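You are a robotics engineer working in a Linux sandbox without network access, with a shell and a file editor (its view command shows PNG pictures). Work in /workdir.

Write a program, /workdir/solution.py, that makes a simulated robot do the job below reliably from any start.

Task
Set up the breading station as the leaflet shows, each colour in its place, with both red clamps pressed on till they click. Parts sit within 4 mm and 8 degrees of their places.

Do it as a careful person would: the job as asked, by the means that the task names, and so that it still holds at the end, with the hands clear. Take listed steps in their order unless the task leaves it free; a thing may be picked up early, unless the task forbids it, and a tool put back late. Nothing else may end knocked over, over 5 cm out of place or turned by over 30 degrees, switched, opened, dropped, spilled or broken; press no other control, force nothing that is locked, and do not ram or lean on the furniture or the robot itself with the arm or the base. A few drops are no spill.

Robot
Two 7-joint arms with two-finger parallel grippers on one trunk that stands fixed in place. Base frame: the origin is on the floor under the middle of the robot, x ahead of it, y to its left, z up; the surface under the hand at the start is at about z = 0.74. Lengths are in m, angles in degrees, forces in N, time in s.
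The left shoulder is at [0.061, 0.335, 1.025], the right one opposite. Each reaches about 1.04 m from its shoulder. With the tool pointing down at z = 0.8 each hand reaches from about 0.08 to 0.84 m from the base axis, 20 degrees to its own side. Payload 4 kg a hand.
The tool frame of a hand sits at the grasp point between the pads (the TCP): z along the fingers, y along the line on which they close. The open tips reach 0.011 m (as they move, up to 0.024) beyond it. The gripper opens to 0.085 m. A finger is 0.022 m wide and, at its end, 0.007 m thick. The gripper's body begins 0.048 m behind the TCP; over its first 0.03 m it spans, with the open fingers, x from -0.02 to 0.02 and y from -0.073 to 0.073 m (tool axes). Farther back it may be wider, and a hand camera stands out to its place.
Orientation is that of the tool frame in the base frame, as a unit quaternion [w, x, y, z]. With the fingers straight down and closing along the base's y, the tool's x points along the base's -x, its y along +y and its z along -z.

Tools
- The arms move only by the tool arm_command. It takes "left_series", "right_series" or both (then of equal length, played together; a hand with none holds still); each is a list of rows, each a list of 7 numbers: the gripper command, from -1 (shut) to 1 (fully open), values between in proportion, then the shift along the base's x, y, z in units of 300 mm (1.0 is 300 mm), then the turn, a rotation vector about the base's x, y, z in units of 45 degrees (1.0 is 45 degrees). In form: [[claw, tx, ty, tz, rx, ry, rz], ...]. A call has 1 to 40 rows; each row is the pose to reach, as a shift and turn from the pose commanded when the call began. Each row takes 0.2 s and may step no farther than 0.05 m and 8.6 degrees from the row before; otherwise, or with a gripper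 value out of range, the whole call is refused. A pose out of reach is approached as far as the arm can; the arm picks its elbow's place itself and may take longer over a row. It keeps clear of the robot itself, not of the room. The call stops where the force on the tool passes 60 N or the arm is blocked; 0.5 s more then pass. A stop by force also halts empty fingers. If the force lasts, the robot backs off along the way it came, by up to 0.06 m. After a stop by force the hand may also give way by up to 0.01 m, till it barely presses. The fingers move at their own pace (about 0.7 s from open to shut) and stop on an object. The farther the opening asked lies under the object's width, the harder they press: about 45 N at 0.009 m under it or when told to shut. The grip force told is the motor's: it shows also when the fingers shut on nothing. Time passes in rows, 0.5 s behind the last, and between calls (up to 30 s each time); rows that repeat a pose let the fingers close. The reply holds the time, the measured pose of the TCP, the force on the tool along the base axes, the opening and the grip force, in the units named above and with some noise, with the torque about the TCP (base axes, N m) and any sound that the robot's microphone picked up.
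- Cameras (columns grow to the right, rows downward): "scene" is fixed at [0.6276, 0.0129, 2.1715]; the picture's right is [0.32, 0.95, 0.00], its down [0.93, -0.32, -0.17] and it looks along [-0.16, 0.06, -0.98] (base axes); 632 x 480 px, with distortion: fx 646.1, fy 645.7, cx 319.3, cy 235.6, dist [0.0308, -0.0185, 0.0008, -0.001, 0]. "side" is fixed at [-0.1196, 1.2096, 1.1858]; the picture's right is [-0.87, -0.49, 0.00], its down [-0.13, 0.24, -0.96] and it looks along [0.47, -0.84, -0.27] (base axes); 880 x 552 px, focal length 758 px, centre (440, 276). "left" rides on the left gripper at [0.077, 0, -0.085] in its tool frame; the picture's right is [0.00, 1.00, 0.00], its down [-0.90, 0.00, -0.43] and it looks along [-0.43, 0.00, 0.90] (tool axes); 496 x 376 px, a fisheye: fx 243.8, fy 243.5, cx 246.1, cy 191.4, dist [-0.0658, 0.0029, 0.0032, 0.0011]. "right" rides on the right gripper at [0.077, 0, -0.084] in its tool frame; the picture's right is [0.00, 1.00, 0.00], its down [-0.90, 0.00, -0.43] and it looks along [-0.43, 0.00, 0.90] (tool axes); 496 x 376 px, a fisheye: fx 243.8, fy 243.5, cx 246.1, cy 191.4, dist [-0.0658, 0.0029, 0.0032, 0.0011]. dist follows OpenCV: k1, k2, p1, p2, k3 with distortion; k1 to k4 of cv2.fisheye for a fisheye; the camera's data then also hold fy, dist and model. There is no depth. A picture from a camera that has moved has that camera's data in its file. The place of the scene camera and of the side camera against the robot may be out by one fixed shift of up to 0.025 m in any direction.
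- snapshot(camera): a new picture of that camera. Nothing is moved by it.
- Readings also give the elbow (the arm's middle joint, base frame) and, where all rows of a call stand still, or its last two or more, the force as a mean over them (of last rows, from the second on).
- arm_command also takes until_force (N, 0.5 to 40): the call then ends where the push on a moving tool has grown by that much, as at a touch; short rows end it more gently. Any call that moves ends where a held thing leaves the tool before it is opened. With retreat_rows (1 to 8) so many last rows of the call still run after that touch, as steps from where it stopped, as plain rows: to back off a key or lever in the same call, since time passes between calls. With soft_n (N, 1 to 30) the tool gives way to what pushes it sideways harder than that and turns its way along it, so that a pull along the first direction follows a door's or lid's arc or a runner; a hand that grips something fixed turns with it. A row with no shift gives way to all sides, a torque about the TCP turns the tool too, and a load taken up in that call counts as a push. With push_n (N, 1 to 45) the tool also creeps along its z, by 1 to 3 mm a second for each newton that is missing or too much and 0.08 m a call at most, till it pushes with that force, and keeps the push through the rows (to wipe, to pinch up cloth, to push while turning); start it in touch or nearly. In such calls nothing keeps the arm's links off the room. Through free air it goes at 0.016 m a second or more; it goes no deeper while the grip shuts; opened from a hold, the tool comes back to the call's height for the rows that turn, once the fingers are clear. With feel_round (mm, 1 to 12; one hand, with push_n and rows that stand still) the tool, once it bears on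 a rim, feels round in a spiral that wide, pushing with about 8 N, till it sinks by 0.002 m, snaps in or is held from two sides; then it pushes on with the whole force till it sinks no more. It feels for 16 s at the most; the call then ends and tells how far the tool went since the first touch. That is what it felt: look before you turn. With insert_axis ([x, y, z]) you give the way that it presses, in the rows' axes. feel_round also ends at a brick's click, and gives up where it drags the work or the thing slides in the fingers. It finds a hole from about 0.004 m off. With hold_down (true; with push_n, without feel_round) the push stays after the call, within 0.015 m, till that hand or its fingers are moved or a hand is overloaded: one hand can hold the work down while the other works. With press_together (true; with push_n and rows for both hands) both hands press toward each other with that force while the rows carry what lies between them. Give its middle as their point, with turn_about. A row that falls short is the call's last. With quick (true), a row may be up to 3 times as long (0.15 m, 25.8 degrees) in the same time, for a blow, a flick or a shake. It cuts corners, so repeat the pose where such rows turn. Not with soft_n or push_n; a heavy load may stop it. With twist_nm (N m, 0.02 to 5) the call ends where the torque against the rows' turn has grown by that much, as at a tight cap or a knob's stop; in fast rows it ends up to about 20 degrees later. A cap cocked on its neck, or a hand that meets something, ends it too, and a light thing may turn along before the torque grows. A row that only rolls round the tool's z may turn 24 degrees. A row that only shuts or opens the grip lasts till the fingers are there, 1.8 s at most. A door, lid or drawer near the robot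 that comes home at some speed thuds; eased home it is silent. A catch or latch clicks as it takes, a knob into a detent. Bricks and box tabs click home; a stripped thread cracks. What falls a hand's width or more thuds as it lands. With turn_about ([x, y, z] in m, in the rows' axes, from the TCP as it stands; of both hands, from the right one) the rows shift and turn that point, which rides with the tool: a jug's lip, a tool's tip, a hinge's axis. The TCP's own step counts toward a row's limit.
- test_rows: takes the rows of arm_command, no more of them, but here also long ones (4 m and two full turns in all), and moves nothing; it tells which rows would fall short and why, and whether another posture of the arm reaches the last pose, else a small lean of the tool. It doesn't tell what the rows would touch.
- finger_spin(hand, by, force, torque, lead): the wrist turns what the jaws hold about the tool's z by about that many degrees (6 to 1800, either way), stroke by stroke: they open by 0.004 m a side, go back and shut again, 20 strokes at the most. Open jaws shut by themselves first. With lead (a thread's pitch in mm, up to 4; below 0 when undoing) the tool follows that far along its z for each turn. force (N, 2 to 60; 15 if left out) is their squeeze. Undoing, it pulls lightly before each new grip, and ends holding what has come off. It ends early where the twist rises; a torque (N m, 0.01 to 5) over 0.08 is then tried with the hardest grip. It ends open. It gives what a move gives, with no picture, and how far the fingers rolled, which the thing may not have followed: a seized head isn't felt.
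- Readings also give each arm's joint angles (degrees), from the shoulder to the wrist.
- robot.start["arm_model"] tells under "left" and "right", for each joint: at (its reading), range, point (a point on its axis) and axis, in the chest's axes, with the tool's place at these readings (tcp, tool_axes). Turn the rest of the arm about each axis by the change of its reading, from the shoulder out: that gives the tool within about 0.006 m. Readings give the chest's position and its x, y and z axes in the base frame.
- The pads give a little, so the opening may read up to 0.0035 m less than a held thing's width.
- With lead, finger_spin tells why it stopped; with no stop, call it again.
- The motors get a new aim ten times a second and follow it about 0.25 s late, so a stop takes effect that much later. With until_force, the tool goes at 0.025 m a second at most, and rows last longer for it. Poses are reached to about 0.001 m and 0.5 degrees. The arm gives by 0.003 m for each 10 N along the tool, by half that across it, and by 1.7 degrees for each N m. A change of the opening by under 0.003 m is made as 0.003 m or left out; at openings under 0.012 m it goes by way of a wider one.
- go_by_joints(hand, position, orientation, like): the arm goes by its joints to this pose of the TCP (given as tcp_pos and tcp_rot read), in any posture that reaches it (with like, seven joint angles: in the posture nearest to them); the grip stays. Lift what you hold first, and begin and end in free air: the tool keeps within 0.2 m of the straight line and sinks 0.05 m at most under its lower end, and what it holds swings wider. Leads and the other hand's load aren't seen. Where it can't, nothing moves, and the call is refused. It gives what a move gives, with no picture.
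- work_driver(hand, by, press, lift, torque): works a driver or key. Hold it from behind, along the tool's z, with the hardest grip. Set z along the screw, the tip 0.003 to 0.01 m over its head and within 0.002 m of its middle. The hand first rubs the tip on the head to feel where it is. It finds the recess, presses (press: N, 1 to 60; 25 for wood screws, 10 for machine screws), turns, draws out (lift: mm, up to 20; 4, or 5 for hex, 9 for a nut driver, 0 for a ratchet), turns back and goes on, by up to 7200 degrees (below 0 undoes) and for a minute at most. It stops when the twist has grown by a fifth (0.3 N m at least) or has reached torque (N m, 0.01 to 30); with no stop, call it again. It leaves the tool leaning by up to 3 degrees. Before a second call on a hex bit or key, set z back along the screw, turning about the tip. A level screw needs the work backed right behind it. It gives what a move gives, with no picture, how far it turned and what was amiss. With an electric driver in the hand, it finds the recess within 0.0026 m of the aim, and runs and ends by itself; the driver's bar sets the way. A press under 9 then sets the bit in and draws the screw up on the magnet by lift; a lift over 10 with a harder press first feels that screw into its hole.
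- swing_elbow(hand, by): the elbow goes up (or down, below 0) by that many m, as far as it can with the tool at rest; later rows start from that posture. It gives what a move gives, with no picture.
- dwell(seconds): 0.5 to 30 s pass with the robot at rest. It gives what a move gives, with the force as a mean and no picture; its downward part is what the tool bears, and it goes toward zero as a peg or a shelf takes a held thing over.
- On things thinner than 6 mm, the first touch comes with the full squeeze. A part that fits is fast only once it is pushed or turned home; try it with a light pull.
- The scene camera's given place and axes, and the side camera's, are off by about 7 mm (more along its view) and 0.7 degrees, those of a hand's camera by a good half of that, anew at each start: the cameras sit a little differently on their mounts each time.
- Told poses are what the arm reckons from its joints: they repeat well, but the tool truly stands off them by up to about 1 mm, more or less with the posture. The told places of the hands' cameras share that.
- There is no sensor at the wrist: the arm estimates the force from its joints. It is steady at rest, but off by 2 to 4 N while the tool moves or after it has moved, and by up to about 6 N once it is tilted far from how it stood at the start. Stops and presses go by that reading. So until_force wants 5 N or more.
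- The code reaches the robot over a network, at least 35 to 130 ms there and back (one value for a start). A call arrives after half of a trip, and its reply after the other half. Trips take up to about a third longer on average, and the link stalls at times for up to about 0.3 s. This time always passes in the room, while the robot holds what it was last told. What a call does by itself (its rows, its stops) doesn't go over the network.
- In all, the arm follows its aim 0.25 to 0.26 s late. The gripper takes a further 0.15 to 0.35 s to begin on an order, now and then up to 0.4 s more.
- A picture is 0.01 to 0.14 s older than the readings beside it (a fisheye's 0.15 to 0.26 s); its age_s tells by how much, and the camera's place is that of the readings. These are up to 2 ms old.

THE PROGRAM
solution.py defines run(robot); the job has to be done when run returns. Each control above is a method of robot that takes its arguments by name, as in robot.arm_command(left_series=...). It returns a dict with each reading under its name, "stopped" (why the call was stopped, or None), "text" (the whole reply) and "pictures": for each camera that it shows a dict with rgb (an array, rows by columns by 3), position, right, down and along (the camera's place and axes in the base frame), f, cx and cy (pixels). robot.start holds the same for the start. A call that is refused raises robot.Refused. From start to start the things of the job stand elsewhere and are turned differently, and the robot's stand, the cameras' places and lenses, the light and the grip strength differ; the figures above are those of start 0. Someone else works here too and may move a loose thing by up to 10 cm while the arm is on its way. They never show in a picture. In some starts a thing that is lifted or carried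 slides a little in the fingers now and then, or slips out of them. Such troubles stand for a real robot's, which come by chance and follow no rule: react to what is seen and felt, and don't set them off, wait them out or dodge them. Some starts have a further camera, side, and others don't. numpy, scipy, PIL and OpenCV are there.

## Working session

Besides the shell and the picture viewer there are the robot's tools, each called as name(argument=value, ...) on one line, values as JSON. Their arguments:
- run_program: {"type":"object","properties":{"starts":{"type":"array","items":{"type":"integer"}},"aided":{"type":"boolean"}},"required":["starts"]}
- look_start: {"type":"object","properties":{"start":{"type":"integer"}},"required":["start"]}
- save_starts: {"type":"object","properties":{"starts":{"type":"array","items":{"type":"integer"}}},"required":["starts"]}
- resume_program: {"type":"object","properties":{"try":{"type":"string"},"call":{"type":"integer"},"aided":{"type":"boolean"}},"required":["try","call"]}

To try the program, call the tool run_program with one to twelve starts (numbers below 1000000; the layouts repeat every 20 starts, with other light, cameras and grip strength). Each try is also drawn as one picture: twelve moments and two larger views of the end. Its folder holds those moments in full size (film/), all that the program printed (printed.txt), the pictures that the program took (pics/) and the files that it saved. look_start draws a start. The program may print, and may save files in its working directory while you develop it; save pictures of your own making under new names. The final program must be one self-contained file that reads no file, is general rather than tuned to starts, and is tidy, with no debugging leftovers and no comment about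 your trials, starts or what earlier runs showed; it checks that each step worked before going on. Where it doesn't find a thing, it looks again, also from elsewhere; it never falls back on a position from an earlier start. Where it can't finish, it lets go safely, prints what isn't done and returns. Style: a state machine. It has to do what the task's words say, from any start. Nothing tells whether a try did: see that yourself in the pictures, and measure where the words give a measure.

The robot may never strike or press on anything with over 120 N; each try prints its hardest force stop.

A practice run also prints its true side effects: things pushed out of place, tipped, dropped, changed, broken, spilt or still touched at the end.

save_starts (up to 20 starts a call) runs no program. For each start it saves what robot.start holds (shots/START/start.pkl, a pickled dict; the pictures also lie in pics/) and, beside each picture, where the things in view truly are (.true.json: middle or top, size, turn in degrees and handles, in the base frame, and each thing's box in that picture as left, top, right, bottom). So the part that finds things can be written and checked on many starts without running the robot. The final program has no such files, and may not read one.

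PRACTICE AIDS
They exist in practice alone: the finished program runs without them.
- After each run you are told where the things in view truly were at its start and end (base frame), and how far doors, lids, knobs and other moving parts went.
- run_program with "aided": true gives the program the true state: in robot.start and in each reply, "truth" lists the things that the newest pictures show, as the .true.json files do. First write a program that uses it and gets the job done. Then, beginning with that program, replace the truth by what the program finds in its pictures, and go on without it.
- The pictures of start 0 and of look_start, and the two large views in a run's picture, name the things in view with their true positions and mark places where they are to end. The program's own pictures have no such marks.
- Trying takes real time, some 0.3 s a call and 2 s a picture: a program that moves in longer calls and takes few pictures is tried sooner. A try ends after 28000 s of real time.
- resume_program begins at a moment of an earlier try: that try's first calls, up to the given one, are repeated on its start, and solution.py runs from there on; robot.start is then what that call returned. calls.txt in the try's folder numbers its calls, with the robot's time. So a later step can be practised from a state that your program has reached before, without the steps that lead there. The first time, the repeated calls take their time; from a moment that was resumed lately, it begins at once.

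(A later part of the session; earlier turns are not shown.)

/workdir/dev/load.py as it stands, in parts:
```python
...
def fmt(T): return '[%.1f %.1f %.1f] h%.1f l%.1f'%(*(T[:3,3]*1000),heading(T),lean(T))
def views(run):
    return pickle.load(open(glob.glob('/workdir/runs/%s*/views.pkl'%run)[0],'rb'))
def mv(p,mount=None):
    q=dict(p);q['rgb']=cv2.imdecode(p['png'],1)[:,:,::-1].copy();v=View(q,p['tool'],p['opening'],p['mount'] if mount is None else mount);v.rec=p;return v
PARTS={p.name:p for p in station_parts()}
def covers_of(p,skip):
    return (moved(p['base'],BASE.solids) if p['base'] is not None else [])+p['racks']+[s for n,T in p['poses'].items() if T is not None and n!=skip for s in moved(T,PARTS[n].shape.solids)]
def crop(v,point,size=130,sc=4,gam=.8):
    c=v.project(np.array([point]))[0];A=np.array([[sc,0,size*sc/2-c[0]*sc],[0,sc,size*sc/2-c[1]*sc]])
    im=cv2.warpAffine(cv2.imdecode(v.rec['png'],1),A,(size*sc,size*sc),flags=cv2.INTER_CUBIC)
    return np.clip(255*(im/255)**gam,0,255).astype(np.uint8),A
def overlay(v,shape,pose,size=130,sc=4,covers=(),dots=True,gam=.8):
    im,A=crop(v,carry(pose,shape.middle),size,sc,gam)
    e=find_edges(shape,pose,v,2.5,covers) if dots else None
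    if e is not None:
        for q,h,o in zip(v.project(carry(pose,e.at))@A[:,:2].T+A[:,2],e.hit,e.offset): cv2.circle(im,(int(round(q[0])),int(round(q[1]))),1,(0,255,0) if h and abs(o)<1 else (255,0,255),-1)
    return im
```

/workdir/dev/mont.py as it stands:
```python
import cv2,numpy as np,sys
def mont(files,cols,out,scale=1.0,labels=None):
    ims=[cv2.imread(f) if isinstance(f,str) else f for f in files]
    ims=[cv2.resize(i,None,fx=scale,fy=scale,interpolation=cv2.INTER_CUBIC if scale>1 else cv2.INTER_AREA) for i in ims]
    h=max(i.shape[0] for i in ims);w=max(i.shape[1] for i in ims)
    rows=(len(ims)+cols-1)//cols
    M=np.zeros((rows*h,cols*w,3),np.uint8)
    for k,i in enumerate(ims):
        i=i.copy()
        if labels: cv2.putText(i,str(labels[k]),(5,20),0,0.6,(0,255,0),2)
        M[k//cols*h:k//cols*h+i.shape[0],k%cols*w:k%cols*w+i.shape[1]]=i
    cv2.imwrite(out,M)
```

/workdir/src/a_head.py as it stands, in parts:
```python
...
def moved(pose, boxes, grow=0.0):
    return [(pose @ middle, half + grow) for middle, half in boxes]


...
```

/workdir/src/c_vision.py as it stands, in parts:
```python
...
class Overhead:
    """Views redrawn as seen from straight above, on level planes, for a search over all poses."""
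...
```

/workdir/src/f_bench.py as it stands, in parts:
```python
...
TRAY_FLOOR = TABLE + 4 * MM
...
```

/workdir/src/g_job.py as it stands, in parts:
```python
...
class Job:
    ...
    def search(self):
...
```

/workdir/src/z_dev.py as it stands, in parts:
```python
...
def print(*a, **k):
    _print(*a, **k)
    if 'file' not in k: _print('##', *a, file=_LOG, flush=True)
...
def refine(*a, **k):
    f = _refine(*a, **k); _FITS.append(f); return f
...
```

```bash
cd /workdir/runs; grep -n -A45 -m1 "== grasp right clamp" 007_start204/log.txt | grep -v "base True" | sed 's/j\[[^]]*\]//' | cut -c1-190; grep -n -A38 -m1 "== grasp right clamp" 007_start218/log.txt | grep -v "base True"| sed 's/j\[[^]]*\]//' | cut -c1-190
```

```text
387:== grasp right clamp real 567
388-   213 t368 l 3 rows  -> [0.2742, -0.3834, 0.8103] F[-0.9, -1.6, 0.5] w39.6   
389-   214 t370 l 9 rows {'until_force': 8} -> [0.2739, -0.3953, 0.7769] F[-0.2, -0.4, 0.6] w39.6   
390-   215 view 85
391-      fit kept [274.4 -401.3 744.2] h92.2 l0.2 sup 0.89 n 120 col 0.99 merit 0.89 sh [-0.1  0.   0.2] tn [-0.1 -0.2 -0.1] tries 1
392-   track right clamp True newest 0.83 n 42
393-   216 t372 l 3 rows {'until_force': 8} -> [0.2739, -0.3953, 0.7783] F[0.1, -1.0, -0.5] w39.6   
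394-   217 t373 l 2 rows  -> [0.2739, -0.3953, 0.7783] F[0.1, -1.1, -0.2] w26.1   
395-   218 t375 l 8 rows  -> [0.2741, -0.3951, 0.8082] F[0.2, -0.2, -0.1] w26.1   
396-   219 view 86
397-      fit FREED (kept 0.74) [274.2 -399.5 773.9] h92.0 l4.7 sup 0.99 n 24 col 0.98 merit 0.59 sh [0.  0.3 0.2] tn [-0.3 -4.8  0.1] tries 2
398-== carry right clamp real 580
399-   220 t380 l 18 rows  -> [0.3972, -0.0534, 0.8863] F[1.4, -0.9, 0.1] w26.1   
400-   221 view 87
401-      fit kept [397.2 -60.5 852.6] h90.0 l0.9 sup 0.86 n 24 col 0.98 merit 0.52 sh [ 0.3 -0.  -0. ] tn [-0.  -0.9 -0.1] tries 2
403-   222 t381 l 5 rows  -> [0.3975, -0.0547, 0.8517] F[0.2, -2.1, -0.4] w26.1   
404-   223 view 88
405-      fit FREED (kept 0.64) [397.5 -64.2 819.4] h89.9 l8.9 sup 0.85 n 24 col 0.98 merit 0.51 sh [-0.8  0.1 -1.3] tn [0.1 8.9 0.1] tries 2
407-== insert right clamp real 593
408-   224 t383 l 3 rows  -> [0.3979, -0.0572, 0.8494] F[-1.0, -1.7, -1.7] w26.1   
409-   225 t385 l 9 rows {'until_force': 8} -> [0.3969, -0.0575, 0.8368] F[-2.1, -2.2, 2.4] w26.1  STOPPED stopped in row 8 (left hand): the force on the tool changed by as much as w 
410-   226 view 89
411-      fit FREED (kept 0.83) [396.7 -59.8 801.0] h90.0 l6.4 sup 0.99 n 22 col 0.98 merit 0.55 sh [-0.7  0.2  2.4] tn [ 0.3 -6.6  0.3] tries 2
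412-   227 t387 l 6 rows  -> [0.3967, -0.0575, 0.8574] F[0.8, -0.8, -1.5] w26.1   
413-## right clamp: it did not go in
414-== carry right clamp real 608
415-   228 t388 l 6 rows  -> [0.3977, -0.0556, 0.8876] F[0.0, -2.2, -0.9] w26.1   
416-   229 view 90
417-      fit kept [397.1 -61.9 852.5] h90.3 l0.4 sup 0.87 n 24 col 0.98 merit 0.52 sh [ 0.2  0.1 -0.1] tn [-0.1 -0.1 -0.3] tries 2
419-   230 t390 l 5 rows  -> [0.3969, -0.0554, 0.8533] F[-0.7, -1.8, 0.8] w26.1   
420-   231 view 91
421-      fit FREED (kept 0.69) [396.9 -63.8 820.6] h89.6 l5.7 sup 0.98 n 24 col 0.98 merit 0.59 sh [ 0.7 -0.2 -2.1] tn [0.7 5.5 0.5] tries 2
423-== insert right clamp real 620
424-   232 t391 l 2 rows  -> [0.3974, -0.0569, 0.849] F[0.0, -0.7, 1.1] w26.1   
425-   233 t393 l 9 rows {'until_force': 8} -> [0.3978, -0.057, 0.8362] F[0.7, -1.6, 5.3] w26.1   
426-   234 view 92
427-      fit kept [396.9 -62.2 802.9] h89.9 l0.7 sup 0.93 n 24 col 0.98 merit 0.56 sh [-0.3  0.3 -0.2] tn [-0.4  0.2 -0.1] tries 1
428-== press right clamp real 630
429-   235 t396 l 21 rows {'until_force': 20} -> [0.3973, -0.0571, 0.8348] F[1.4, -0.1, -0.3] w26.1  STOPPED stopped in row 9 (left hand): the force on the tool changed by as much as w heard
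430-== release right clamp real 637
431-   236 t397 l 2 rows  -> [0.3981, -0.0558, 0.8345] F[-0.8, -1.2, 0.0] w40.3   
432-   237 t398 l 3 rows  -> [0.3979, -0.0501, 0.8545] F[1.3, -2.3, -0.2] w40.3   
374:== grasp right clamp real 537
375-   205 t348 r 3 rows  -> [0.4208, -0.2866, 0.8115] F[-0.4, -1.2, 0.5] w54.3   
376-   206 t350 r 10 rows {'until_force': 8} -> [0.4136, -0.2873, 0.7762] F[-0.8, 0.5, -1.3] w54.3   
377-   207 view 81
378-      fit kept [411.1 -286.4 744.3] h85.3 l0.2 sup 0.92 n 126 col 0.98 merit 0.92 sh [ 0.  -0.1  0.3] tn [0.2 0.1 0.2] tries 1
379-   track right clamp True newest 0.93 n 42
380-   208 t352 r 3 rows {'until_force': 8} -> [0.4144, -0.2867, 0.7772] F[-0.7, 0.1, -1.4] w54.3   
381-   209 t354 r 2 rows  -> [0.4143, -0.2867, 0.7773] F[-0.7, 0.1, -1.4] w40.0   
382-   210 t356 r 8 rows  -> [0.4139, -0.2867, 0.8072] F[0.5, 0.7, 0.3] w40.0   
383-   211 view 82
384-      fit FREED (kept 0.83) [411.5 -285.6 774.8] h85.4 l4.5 sup 0.96 n 28 col 0.98 merit 0.67 sh [-1.  -0.7 -0.5] tn [ 0.5  4.6 -0.2] tries 2
385-== carry right clamp real 552
386-   212 t360 r 18 rows  -> [0.5119, 0.0485, 0.8857] F[-1.5, -0.4, 1.3] w40.0   
387-   213 view 83
388-      fit kept [506.9 49.3 853.9] h89.3 l0.2 sup 0.88 n 33 col 0.98 merit 0.72 sh [-0.2 -0.3 -0.2] tn [ 0.1 -0.3  0.3] tries 2
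390-   214 t362 r 5 rows  -> [0.5121, 0.0484, 0.8498] F[0.6, 0.4, 1.3] w40.0   
391-   215 view 84
392-      fit kept [507.2 49.7 817.7] h89.8 l0.1 sup 0.91 n 33 col 0.98 merit 0.75 sh [ 0.2 -0.4  0.2] tn [ 0.   0.1 -0.1] tries 1
394-== insert right clamp real 564
395-   216 t363 r 2 rows  -> [0.5115, 0.0478, 0.849] F[0.8, 1.2, 0.0] w40.0   
396-   217 t365 r 9 rows {'until_force': 8} -> [0.511, 0.0488, 0.8465] F[-0.7, 1.7, 0.6] w40.0  STOPPED stopped in row 4 (right hand): the force on the tool changed by as much as  
397-   218 t382 r 3 rows {'push_n': 8, 'feel_round': 2, 'insert_axis': [0, 0, -1]} -> [0.5109, 0.0482, 0.8465] F[-1.0, 2.6, 8.8] w40.0   the right tool went since the first touch: [0.0001, -
398-   219 t383 r 2 rows  -> [0.5108, 0.0471, 0.8465] F[-0.4, 1.1, 3.4] w40.0   
399-   220 view 85
400-      fit kept [505.8 48.4 814.4] h89.6 l0.3 sup 0.91 n 33 col 0.98 merit 0.75 sh [-0.1  0.1  0. ] tn [-0.1 -0.5  0.2] tries 1
401-   221 t384 r 4 rows  -> [0.5096, 0.0454, 0.8516] F[-1.1, -0.5, 0.6] w40.0   
402-## right clamp: it did not go in
403-== carry right clamp real 618
404-   222 t386 r 6 rows  -> [0.5117, 0.0484, 0.8853] F[-1.4, -0.6, -1.1] w40.0   
405-   223 view 86
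406-      fit kept [506.7 49.3 853.1] h89.7 l0.5 sup 0.92 n 32 col 0.98 merit 0.74 sh [0.2 0.3 0.1] tn [ 0.  -0.4  0.1] tries 1
408-   224 t388 r 5 rows  -> [0.5112, 0.0477, 0.8516] F[-0.8, 0.4, 0.0] w40.0   
409-   225 view 87
410-      fit kept [506.2 48.8 819.4] h89.6 l0.5 sup 0.87 n 33 col 0.98 merit 0.72 sh [-0.2 -0.2  0. ] tn [ 0.1 -0.4 -0.1] tries 2
412-== insert right clamp real 627
```

```bash
cd /workdir/dev; cat > t6b.py <<'E'
from load import *
ims=[];lab=[];C={}
for a in sys.argv[1:]:
    r,i=a.split(':');V=C.setdefault(r,None) or views(r);C[r]=V
    p=V[int(i)];v=mv(p);sh=PARTS[p['part']].shape
    pose=p['tool']@p['hold'] if p['hold'] is not None else p['poses'][p['part']]
    ims.append(overlay(v,sh,pose,90,4,covers_of(p,p['part'])));lab.append(a[-9:]+' '+p['state'])
mont(ims,4,'../view/a.png',labels=lab)
E
python t6b.py 007_start204:{85,86,87,88,89,90,91,92} 007_start218:{81,82,83,84}
```

```text
(no output)
```

View /workdir/view/a.png

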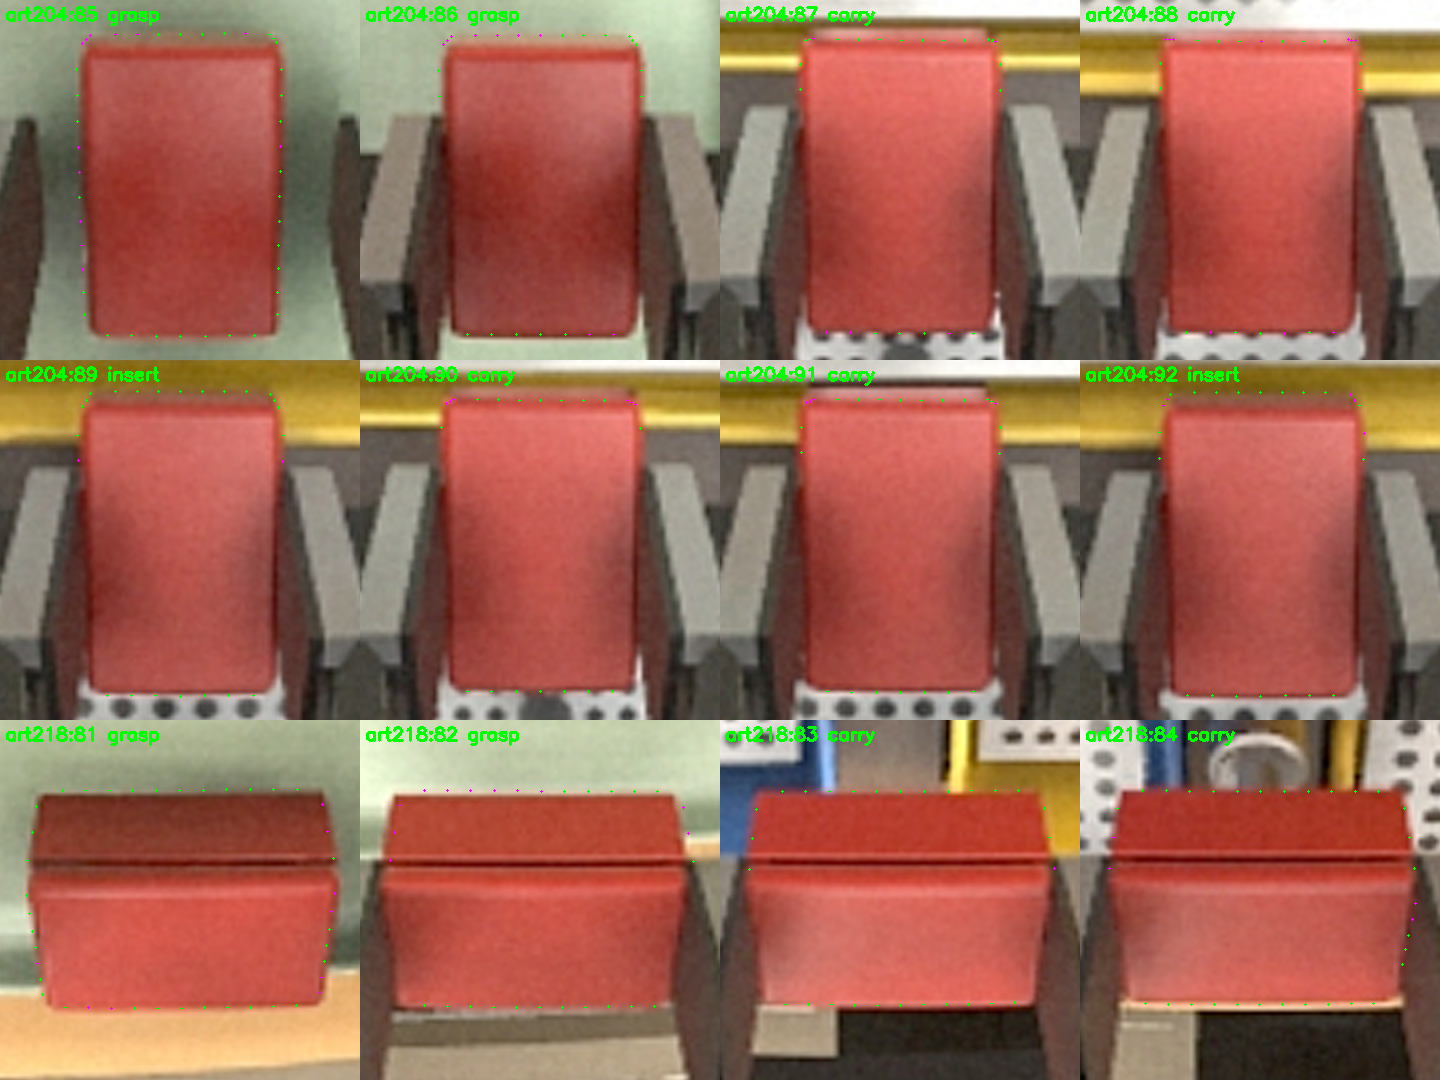

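```bash
cd /workdir/dev; cat > t18.py <<'E'
from load import *
ims=[]
for run,idx,name,pt in (('007_start205',range(9,13),'blue pan',(.303,.398)),('007_start205',range(21,25),'white sign',(.505,-.393)),('007_start204',range(21,25),'right clamp',(.333,-.399)),('007_start213',range(21,25),'orange spoon',(.454,-.171))):
    V=views(run);vs=[mv(V[i]) for i in idx];p=PARTS[name]
    o=Overhead(vs,(.48,V[idx[0]]['base'][1,3]+.35*np.sign(pt[1])),.28)
    print(run,name)
    for s,g in o.search(p.shape,np.eye(4),TRAY_FLOOR,6):
        f=refine(p.shape,g,vs,(10,10,3,3,3,20),(4,3,2,1.5),moved(g,p.rack));print('  %.2f'%s,fmt(g),'->',fmt(f.pose),'%.2f %d %.2f %.2f'%(f.support,f.count,f.colour,f.merit))
    ims+=[crop(v,(*pt,.77),190,2)[0] for v in vs]
mont(ims,4,'../view/a.png')
E
python t18.py
```

```text
007_start205 blue pan
  1.73 [303.7 398.8 744.0] h176.7 l0.0 -> [303.7 399.0 743.3] h177.0 l0.8 0.62 345 0.92 0.62
  0.96 [336.2 396.3 744.0] h176.7 l0.0 -> [335.8 395.8 745.0] h176.9 l1.6 0.37 366 0.60 0.34
  0.94 [303.7 366.3 744.0] h176.7 l0.0 -> [302.4 364.9 743.7] h177.4 l1.5 0.35 374 0.63 0.33
  0.94 [301.2 356.3 744.0] h176.7 l0.0 -> [302.2 354.6 744.5] h178.7 l3.0 0.35 379 0.68 0.35
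  0.90 [418.7 393.8 744.0] h176.7 l0.0 -> [417.0 391.7 743.3] h177.2 l0.9 0.85 454 0.01 0.08
  0.90 [531.2 386.3 744.0] h176.7 l0.0 -> [530.7 386.2 743.8] h177.2 l0.3 0.93 443 0.01 0.09
007_start205 white sign
  1.27 [506.2 -609.2 744.0] h7.5 l0.0 -> [503.0 -607.2 744.8] h7.8 l3.3 0.39 86 0.98 0.39
  1.25 [668.8 -264.2 744.0] h172.5 l0.0 -> [669.6 -270.0 744.3] h173.6 l4.4 0.31 166 0.88 0.31
  1.24 [506.2 -619.2 744.0] h0.0 l0.0 -> [501.3 -617.9 744.7] h-2.2 l4.9 0.36 83 0.91 0.36
  1.22 [726.3 -264.2 744.0] h172.5 l0.0 -> [726.5 -262.2 746.0] h174.2 l1.2 0.46 140 0.88 0.46
  1.22 [713.7 -269.2 744.0] h172.5 l0.0 -> [713.5 -270.3 744.2] h169.4 l0.8 0.36 142 0.92 0.36
  1.21 [363.8 -279.2 744.0] h0.0 l0.0 -> [367.3 -277.9 749.2] h0.4 l3.9 0.66 151 0.86 0.66
007_start204 right clamp
  1.50 [276.2 -400.4 744.0] h90.0 l0.0 -> [275.9 -401.4 742.2] h92.5 l0.9 0.87 140 0.80 0.87
  1.23 [333.8 -397.9 744.0] h90.0 l0.0 -> [333.9 -398.6 742.0] h92.9 l0.6 0.71 168 0.61 0.66
  0.48 [681.2 -117.9 744.0] h20.0 l0.0 -> [678.4 -120.6 745.8] h28.8 l0.6 0.58 103 0.01 0.07
  0.39 [383.8 -397.9 744.0] h90.0 l0.0 -> [382.3 -398.1 746.0] h93.2 l3.0 0.54 168 0.01 0.05
  0.38 [323.8 -240.4 744.0] h20.0 l0.0 -> [324.7 -239.6 745.0] h16.2 l1.1 0.78 84 0.01 0.10
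  0.37 [701.2 -100.4 744.0] h120.0 l0.0 -> [703.5 -98.8 743.3] h121.7 l1.2 0.62 75 0.19 0.32
007_start213 orange spoon
  0.81 [441.2 -190.7 744.0] h60.0 l0.0 -> [442.1 -192.0 742.9] h64.2 l1.3 0.40 290 0.79 0.40
  0.79 [431.2 -200.7 744.0] h-135.0 l0.0 -> [430.0 -198.8 742.4] h-136.4 l1.3 0.39 230 0.86 0.39
  0.76 [458.8 -165.7 744.0] h-120.0 l0.0 -> [459.2 -164.3 744.6] h-118.1 l0.8 0.43 186 0.64 0.42
  0.68 [696.2 -400.7 744.0] h135.0 l0.0 -> [695.2 -401.4 744.1] h134.5 l0.8 0.20 97 0.42 0.15
  0.66 [651.2 -405.7 744.0] h30.0 l0.0 -> [654.5 -407.2 743.9] h9.0 l3.0 0.28 88 0.34 0.20
  0.66 [673.8 -398.2 744.0] h-15.0 l0.0 -> [670.1 -394.6 742.6] h-17.1 l0.6 0.26 90 0.26 0.16
```

View /workdir/view/a.png

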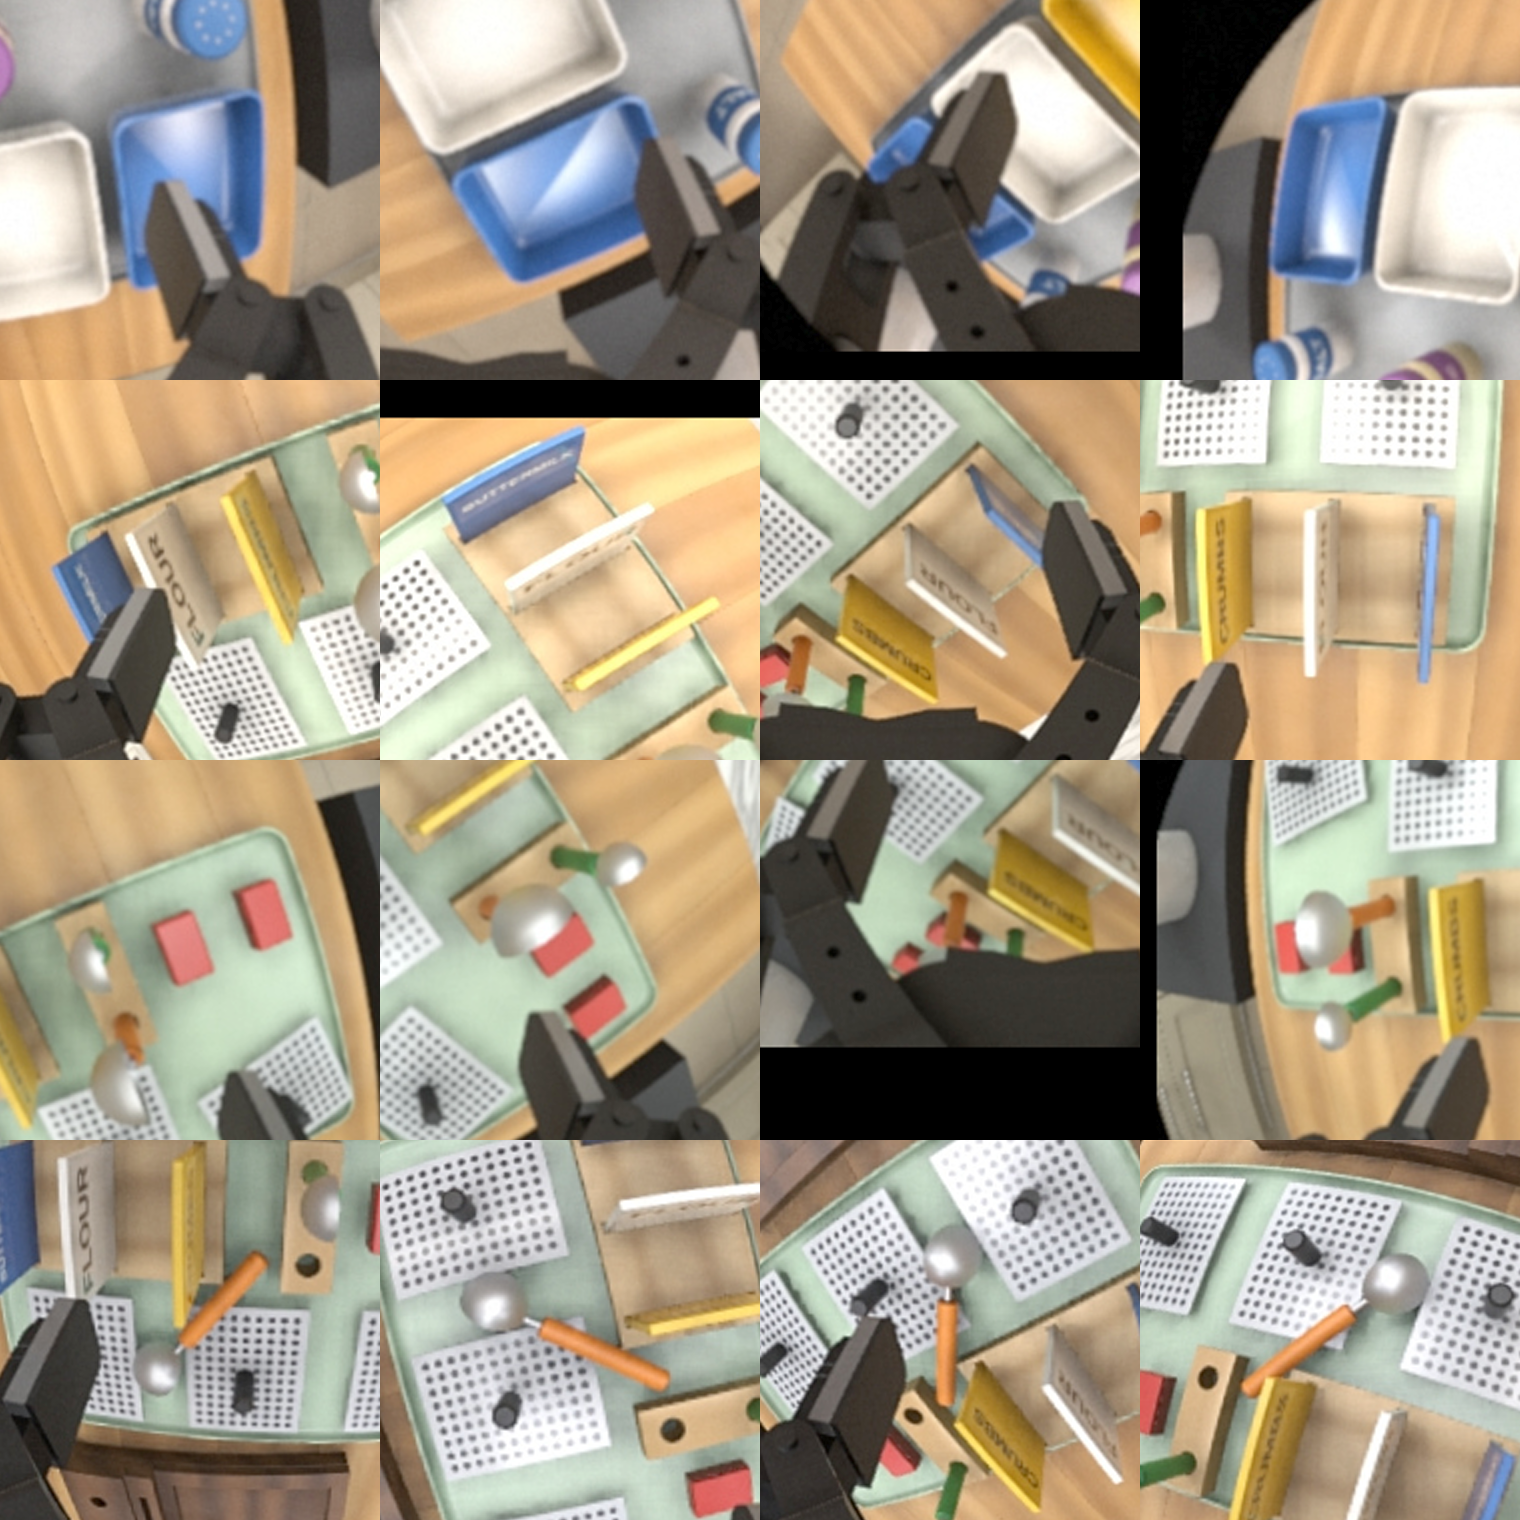

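```bash
cd /workdir && ls && wc -l src/* && cat build.sh && cat src/a_head.py src/b_shapes.py
```

```text
build.sh
dev
pics
runs
shots
solution.py
src
start0
view
  127 src/a_head.py
  216 src/b_shapes.py
  338 src/c_vision.py
  144 src/d_hand.py
   92 src/e_parts.py
  195 src/f_bench.py
  311 src/g_job.py
   77 src/z_dev.py
 1500 total
#!/bin/bash
# ./build.sh [dev [extra.py]] 
cd /workdir
python - "$@" <<'P'
import glob,sys
parts=[open(f).read().strip('\n') for f in sorted(glob.glob('src/[a-y]_*.py'))]
if sys.argv[1:]: parts+=[open(f).read().strip('\n') for f in ['src/z_dev.py']+sys.argv[2:]]
open('solution.py','w').write('\n\n\n'.join(parts)+'\n')
compile(open('solution.py').read(),'solution.py','exec')
P
wc -l solution.py
"""Sets up the breading station as its leaflet shows.

The parts are found with the hand cameras by fitting their outlines, and a state machine takes
them to their places in the leaflet's order. Poses are 4 x 4 matrices in the robot's base frame,
in metres; angles are in degrees.
"""
import functools
import itertools
from dataclasses import dataclass
from enum import Enum, auto

import cv2
import numpy as np
from scipy.spatial.transform import Rotation

MM = 0.001
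X, Y, Z = np.eye(3)
TABLE = 0.74


# ------------------------------------------------------------------------------------- geometry

def shift(x=0.0, y=0.0, z=0.0):
    pose = np.eye(4)
    pose[:3, 3] = x, y, z
    return pose


def turn(axis, degrees):
    pose = np.eye(4)
    pose[:3, :3] = cv2.Rodrigues(np.radians(degrees) * np.asarray(axis, float))[0]
    return pose


def inverse(pose):
    result = np.eye(4)
    result[:3, :3] = pose[:3, :3].T
    result[:3, 3] = -pose[:3, :3].T @ pose[:3, 3]
    return result


def carry(pose, points):
    return np.asarray(points) @ pose[:3, :3].T + pose[:3, 3]


def unit(vectors):
    return vectors / (np.linalg.norm(vectors, axis=-1, keepdims=True) + 1e-12)


def wrap(degrees):
    return (degrees + 180) % 360 - 180


def turn_between(start, end):
    """The rotation vector from one pose to another, in degrees about the base axes."""
    return Rotation.from_matrix(end[:3, :3] @ start[:3, :3].T).as_rotvec(degrees=True)


def gap(one, other):
    """The distance and the angle between two poses."""
    return np.linalg.norm(one[:3, 3] - other[:3, 3]), np.linalg.norm(turn_between(one, other))


def lean(pose):
    """The angle between a pose's z and the vertical."""
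    return np.degrees(np.arccos(np.clip(pose[2, 2], -1, 1)))


def heading(pose):
    """The turn of a pose about the vertical, whatever its lean."""
    return np.degrees(np.arctan2(pose[1, 0] - pose[0, 1], pose[0, 0] + pose[1, 1]))


def ramp(values, zero, one):
    return np.clip((values - zero) / (one - zero), 0, 1)


class Boxes:
    """Boxes in space, each given as (pose of its middle, half sizes)."""

    def __init__(self, boxes):
        self.rot = np.array([pose[:3, :3] for pose, _ in boxes]).reshape(-1, 3, 3)
        self.middle = np.array([pose[:3, 3] for pose, _ in boxes]).reshape(-1, 3)
        self.half = np.array([half for _, half in boxes]).reshape(-1, 3)

    def distances(self, points):
        """How far each point is from the boxes, up to 0.03 m; below zero where it is inside one."""
        low, high = points.min(0), points.max(0)
        away = np.linalg.norm(np.clip(self.middle, low, high) - self.middle, axis=1)
        near = away - np.linalg.norm(self.half, axis=1) < 0.03
        out = abs((points - self.middle[near, None]) @ self.rot[near]) - self.half[near, None]
        distance = np.linalg.norm(np.maximum(out, 0), axis=2) + np.minimum(out.max(2), 0)
        return distance.min(0, initial=0.03)

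    def clearance(self, points):
        return self.distances(points).min()

    def hide(self, eye, points, slack=2 * MM, wholly=False):
        """Which points lie in or behind a box, seen from the eye; or only those wholly behind."""
        rays = points - eye
        length = np.linalg.norm(rays, axis=1)
        origin = (eye - self.middle)[:, None] @ self.rot
        pace = 1 / (rays / length[:, None] @ self.rot + 1e-12)
        one, other = (-self.half[:, None] - origin) * pace, (self.half[:, None] - origin) * pace
        enter, leave = np.minimum(one, other).max(2), np.maximum(one, other).min(2)
        return ((leave > np.maximum(enter, 0)) & ((leave if wholly else enter) < length - slack)).any(0)


def box(x, y, z):
    """A box from its ranges along the axes, in mm."""
    spans = np.array([x, y, z], float) * MM
    return shift(*spans.mean(1)), abs(spans[:, 1] - spans[:, 0]) / 2


def moved(pose, boxes, grow=0.0):
    return [(pose @ middle, half + grow) for middle, half in boxes]


def surface_points(boxes, step=9 * MM):
    points = []
    for middle, half in boxes:
        axes = [np.linspace(-h, h, int(np.ceil(2 * h / step)) + 1) for h in half]
        grid = np.stack(np.meshgrid(*axes), -1).reshape(-1, 3)
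        points.append(carry(middle, grid[(abs(grid) > half - 1e-6).any(1)]))
    return np.concatenate(points)


# ------------------------------------------------------------------------------ the parts' shapes

def oblong(half_x, half_y, step, corner=2.0, at=(0, 0)):
    """Points along a rectangle, its corners left out, with their outward directions."""
    xs, ys = (np.linspace(-h + corner, h - corner, int(2 * (h - corner) / step) + 2)
              if h > corner + 1 else [0] for h in (half_x, half_y))
    rows = [(x, s * half_y, 0, s) for s in (-1, 1) for x in xs]
    rows += [(s * half_x, y, s, 0) for s in (-1, 1) for y in ys]
    return np.array(rows, float) + (*at, 0, 0)


def circle(radius, count, at=(0, 0)):
    angle = np.arange(count) * 2 * np.pi / count
    out = np.c_[np.cos(angle), np.sin(angle)]
    return np.c_[out * radius + at, out]


def line(y, half_x, out, step):
    return np.array([(x, y, 0, out) for x in np.arange(-half_x, half_x + 1, step)], float)


class Shape:
    """What a thing looks like and how much room it takes. It is built up in mm.

    An edge sample has a place, a direction and the normals of the two faces that meet there.
    It shows where it is an outline, and, if it is a crease, also where both faces are seen.
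    """

    def __init__(self, solids, spin=180):
        self.solids = solids
        self.spin = spin          # the least turn about z after which it looks alike; 0 if round
        self.hiders = []          # those of its own solids that may cover its edges
        self.samples = []
        self.spots = []

    def edge(self, at, along, one, other, paint, crease=False, sense=0, fine=False):
        """sense is 1 where the inside is known to be the brighter side, -1 the darker."""
        self.samples.append((np.array(at) * MM, along, one, other, paint, crease, sense, fine))

    def rim(self, ring, z, paint, face=Z, inward=False, **kind):
        for x, y, *out in ring:
            side = np.array([*out, 0]) * (-1 if inward else 1)
            self.edge((x, y, z), np.cross(Z, side), face, side, paint, **kind)

    def band(self, ring, z, paint, above):
        """A change of colour round a body, with the paint above it or below."""
        for x, y, *out in ring:
            side, off = np.array([*out, 0]), Z * (-0.01 if above else 0.01)
            self.edge((x, y, z), np.cross(Z, side), side + off, side + off, paint, crease=True)

    def round_wall(self, radius, heights, paint):
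        for z, angle in itertools.product(heights, range(0, 360, 15)):
            one, out, other = (turn(Z, angle + a)[:3, 0] for a in (-7.5, 0, 7.5))
            self.edge(out * radius + Z * z, Z, one, other, paint)

    def corners(self, half_x, half_y, heights, paint):
        for z, sx, sy in itertools.product(heights, (-1, 1), (-1, 1)):
            self.edge((sx * half_x, sy * half_y, z), Z, sx * X, sy * Y, paint)

    def colour(self, xs, ys, zs, paint, weight=1.0):
        """Spots that look like the paint; with a weight below zero, spots that don't."""
        spots = list(itertools.product(xs, ys, zs))
        self.spots += [(np.array(spot) * MM, paint, weight / len(spots)) for spot in spots]

    def halo(self, ring, z, paint, weight=0.5):
        for x, y, *_ in ring:
            self.colour([x], [y], [z], paint, -weight / len(ring))

    def done(self):
        (self.at, self.along, self.one, self.other, self.paint, self.crease, self.sense,
         self.fine) = (np.array(column) for column in zip(*self.samples))
        self.points = surface_points(self.solids)
        self.middle = (self.points.min(0) + self.points.max(0)) / 2
        return self


BAYS = (-124, 0, 124)
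BAY_Y, SLOT_Y, HOLE_Y = -37, 48, 87
POSTS, SHAKER_HOLES, SPOON_HOLES = (-62, 62), (-150, -75, 0), (85, 155)
FLOOR, DECK, SLOT_RAIL, HOLE_RAIL, SHOULDER, PIN = 20, 30, 40, 44, 60, 73


def base_shape():
    """x runs to the right as the leaflet draws the base, y toward the row of holes."""
    posts = [box((x - 7, x + 7), (BAY_Y - 7, BAY_Y + 7), (DECK, SHOULDER)) for x in POSTS]
    posts += [box((x - 4, x + 4), (BAY_Y - 4, BAY_Y + 4), (SHOULDER, PIN)) for x in POSTS]
    rails = [box((-190, 190), (37.5, 59), (0, SLOT_RAIL - 0.5)),
             box((-190, 190), (59.5, 112), (0, HOLE_RAIL - 0.5))]
    shape = Shape([box((-190, 190), (-112, 37), (0, DECK))] + rails + posts, spin=360)
    shape.hiders = rails + posts
    opening = dict(paint="any", inward=True, crease=True, sense=1)
    for x in BAYS:
        shape.rim(oblong(49.15, 61.7, 9, 4, (x, BAY_Y)), DECK, **opening)
        shape.rim(oblong(40.9, 3.1, 6, 3, (x, SLOT_Y)), SLOT_RAIL + 0.2, **opening)
    for x in SHAKER_HOLES:
        shape.rim(circle(19.9, 24, (x, HOLE_Y)), HOLE_RAIL + 0.2, **opening)
    for x in SPOON_HOLES:
        shape.rim(circle(6.9, 14, (x, HOLE_Y)), HOLE_RAIL + 0.2, **opening)
    outline = oblong(190.2, 112.6, 12, 4)
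    shape.rim(outline[outline[:, 1] < 25], DECK, "walnut", crease=True)
    shape.rim(outline[outline[:, 1] > 62], HOLE_RAIL + 0.2, "walnut", crease=True)
    shape.rim(line(37, 180, -1, 15), SLOT_RAIL + 0.2, "any", crease=True, sense=1, fine=True)
    for x in POSTS:
        shape.rim(circle(7.4, 12, (x, BAY_Y)), SHOULDER - 0.6, "any", crease=True, sense=1)
    shape.colour(range(-170, 171, 68), (-95, -20, 65), [DECK], "walnut")
    shape.halo(oblong(205, 128, 90), DECK, "walnut")
    return shape.done()


def pan_shape(paint):
    walls = [box((s * 46, s * 50), (-62, 62), (0, 40)) for s in (-1, 1)]
    walls += [box((-50, 50), (s * 58.5, s * 62.5), (0, 40)) for s in (-1, 1)]
    shape = Shape(walls + [box((-46, 46), (-58, 58), (0, 4))])
    shape.rim(oblong(50, 62.6, 7, 11), 39.8, paint, crease=True)
    shape.rim(oblong(47.3, 59.9, 7, 11), 39.8, "any", inward=True, crease=True, sense=1, fine=True)
    shape.rim(oblong(46.6, 59.5, 12, 14), 6, paint, face=-Z, fine=True)
    shape.colour((-38, 0, 38), (-50, -17, 17, 50), [30], paint)
    shape.halo(oblong(57, 70, 35), 40, paint)
    return shape.done()


def grid_shape():
    knob = box((-7, 7), (-7, 7), (9, 46))
    shape = Shape([box((-40, 40), (-52, 52), (0, 9.5)), knob])
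    shape.hiders = [knob]
    shape.rim(oblong(39.6, 51.8, 5, 3), 9.5, "light", crease=True)
    for x, y in itertools.product(range(-32, 33, 8), range(-44, 45, 8)):
        if abs(x) == 32 or abs(y) == 44 or (x + y + 4) % 32 == 0 and np.hypot(x, y) > 20:
            shape.rim(circle(1.95, 4, (x, y)), 9.7, "any", inward=True, crease=True, sense=1,
                      fine=True)
    shape.rim(circle(6.5, 12), 45, "black", sense=-1)
    shape.round_wall(7, (14, 22, 30, 38), "black")
    shape.colour((-28, 0, 28), (-40, -20, 20, 40), [9], "dotted", 0.6)
    shape.colour([0], [0], (20, 32, 42), "black", 0.4)
    shape.halo(oblong(46, 58, 25), 9, "dotted")
    return shape.done()


def clamp_shape():
    shape = Shape([box((-20, 20), (-13, 13), (0, 19))])
    shape.rim(oblong(19.6, 12.9, 3.5, 3), 18.7, "red")
    shape.rim(oblong(19.4, 12.4, 3.5, 3), 0.2, "red", face=-Z)
    shape.corners(19.6, 12.6, (4, 9.5, 15), "red")
    shape.colour((-15, -5, 5, 15), (-8, 0, 8), (5, 14), "red")
    shape.halo(oblong(25, 18, 12), 14, "red")
    return shape.done()


def sign_shape(paint):
    shape = Shape([box((-40, 40), (-2.5, 2.5), (0, 82))])
    ends = np.array([(s * 39.8, y, s, 0) for s in (-1, 1) for y in np.linspace(-1, 1, 6)])
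    shape.rim(np.r_[line(-2.4, 36, -1, 6), line(2.4, 36, 1, 6), ends], 81.8, paint, crease=True)
    shape.rim(np.r_[line(-2.4, 36, -1, 9), line(2.4, 36, 1, 9), ends], 0.2, paint, face=-Z)
    shape.corners(39.8, 2.4, range(4, 81, 6), paint)
    shape.colour((-35, -12, 12, 35), [0], (25, 45, 80), paint)
    return shape.done()


def shaker_shape(paint):
    shape = Shape([box((-18, 18), (-18, 18), (0, 86))], spin=0)
    shape.rim(circle(18.2, 32), 85.2, paint)
    shape.rim(circle(18.5, 32), 0.8, "any", face=-Z, fine=True)
    shape.round_wall(18.3, (73, 77, 81), paint)
    shape.round_wall(19, (35, 42, 49, 56), paint)
    shape.round_wall(18.8, (6, 15, 24), "any")
    for z, radius, above in ((71.5, 18.2, True), (60, 19, False), (30.4, 19, True)):
        shape.band(circle(radius, 32), z, paint, above)
    shape.colour((-10, 10), (-10, 10), (74, 84), paint)
    shape.halo(circle(25, 10), 85, paint)
    return shape.done()


def spoon_shape(paint, radius, length):
    """It stands on its handle's end; the bowl opens toward -y."""
    bowl = length - radius
    shape = Shape([box((-6, 6), (-6, 6), (0, bowl - radius)),
                   box((-radius, radius), (0, radius / 2), (bowl - radius, length)),
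                   box((-0.8 * radius, 0.8 * radius), (0, radius),
                       (bowl - 0.8 * radius, bowl + 0.8 * radius))], spin=360)
    core = 0.68 * radius
    shape.hiders = [box((-core, core), (0, core), (bowl - core, bowl + core))]
    shape.bowl, shape.radius = bowl * MM, radius * MM
    shape.round_wall(6, range(4, 76, 5), paint)
    shape.rim(circle(5.7, 12), 0.5, paint, face=-Z)
    shape.rim(circle(5.7, 12), 77.5, paint)
    for angle in range(-70, 251, 10):
        out = turn(Y, -angle)[:3, 0]
        shape.edge(out * radius + Z * bowl, np.cross(Y, out), -Y, out, "any", crease=True)
    shape.dome = (Z * bowl * MM, radius * MM)
    shape.colour([0], [0], range(24, 76, 8), paint, 0.8)
    shape.colour((-0.4 * radius, 0.4 * radius), [0.4 * radius],
                 (bowl - 0.4 * radius, bowl + 0.4 * radius), "steel", 0.2)
    return shape.done()


def block_shape():
    """The wooden block in which the spoons stand at first."""
    shape = Shape([box((-44, 44), (-14, 14), (0, 20))])
    shape.rim(oblong(43.5, 14, 5, 3), 20, "any", crease=True)
    for x in (-27, 27):
        shape.rim(circle(7, 14, (x, 0)), 20, "any", inward=True, crease=True, sense=1)
    shape.colour((-40, -12, 0, 12, 40), (-8, 8), [20], "beech")
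    shape.halo(oblong(50, 20, 25), 20, "beech")
    return shape.done()




def tray_shape():
    rims = [box((s * 174, s * 180), (-115, 115), (0, 12)) for s in (-1, 1)]
    rims += [box((-180, 180), (s * 109, s * 115), (0, 12)) for s in (-1, 1)]
    shape = Shape(rims + [box((-180, 180), (-115, 115), (0, 4))])
    shape.rim(oblong(180, 115, 8, 16), 12, "steel", crease=True)
    shape.colour(range(-165, 166, 55), (-100, 0, 100), [4], "steel")
    shape.halo(oblong(192, 127, 60), 0, "steel", 1.0)
    return shape.done()
```

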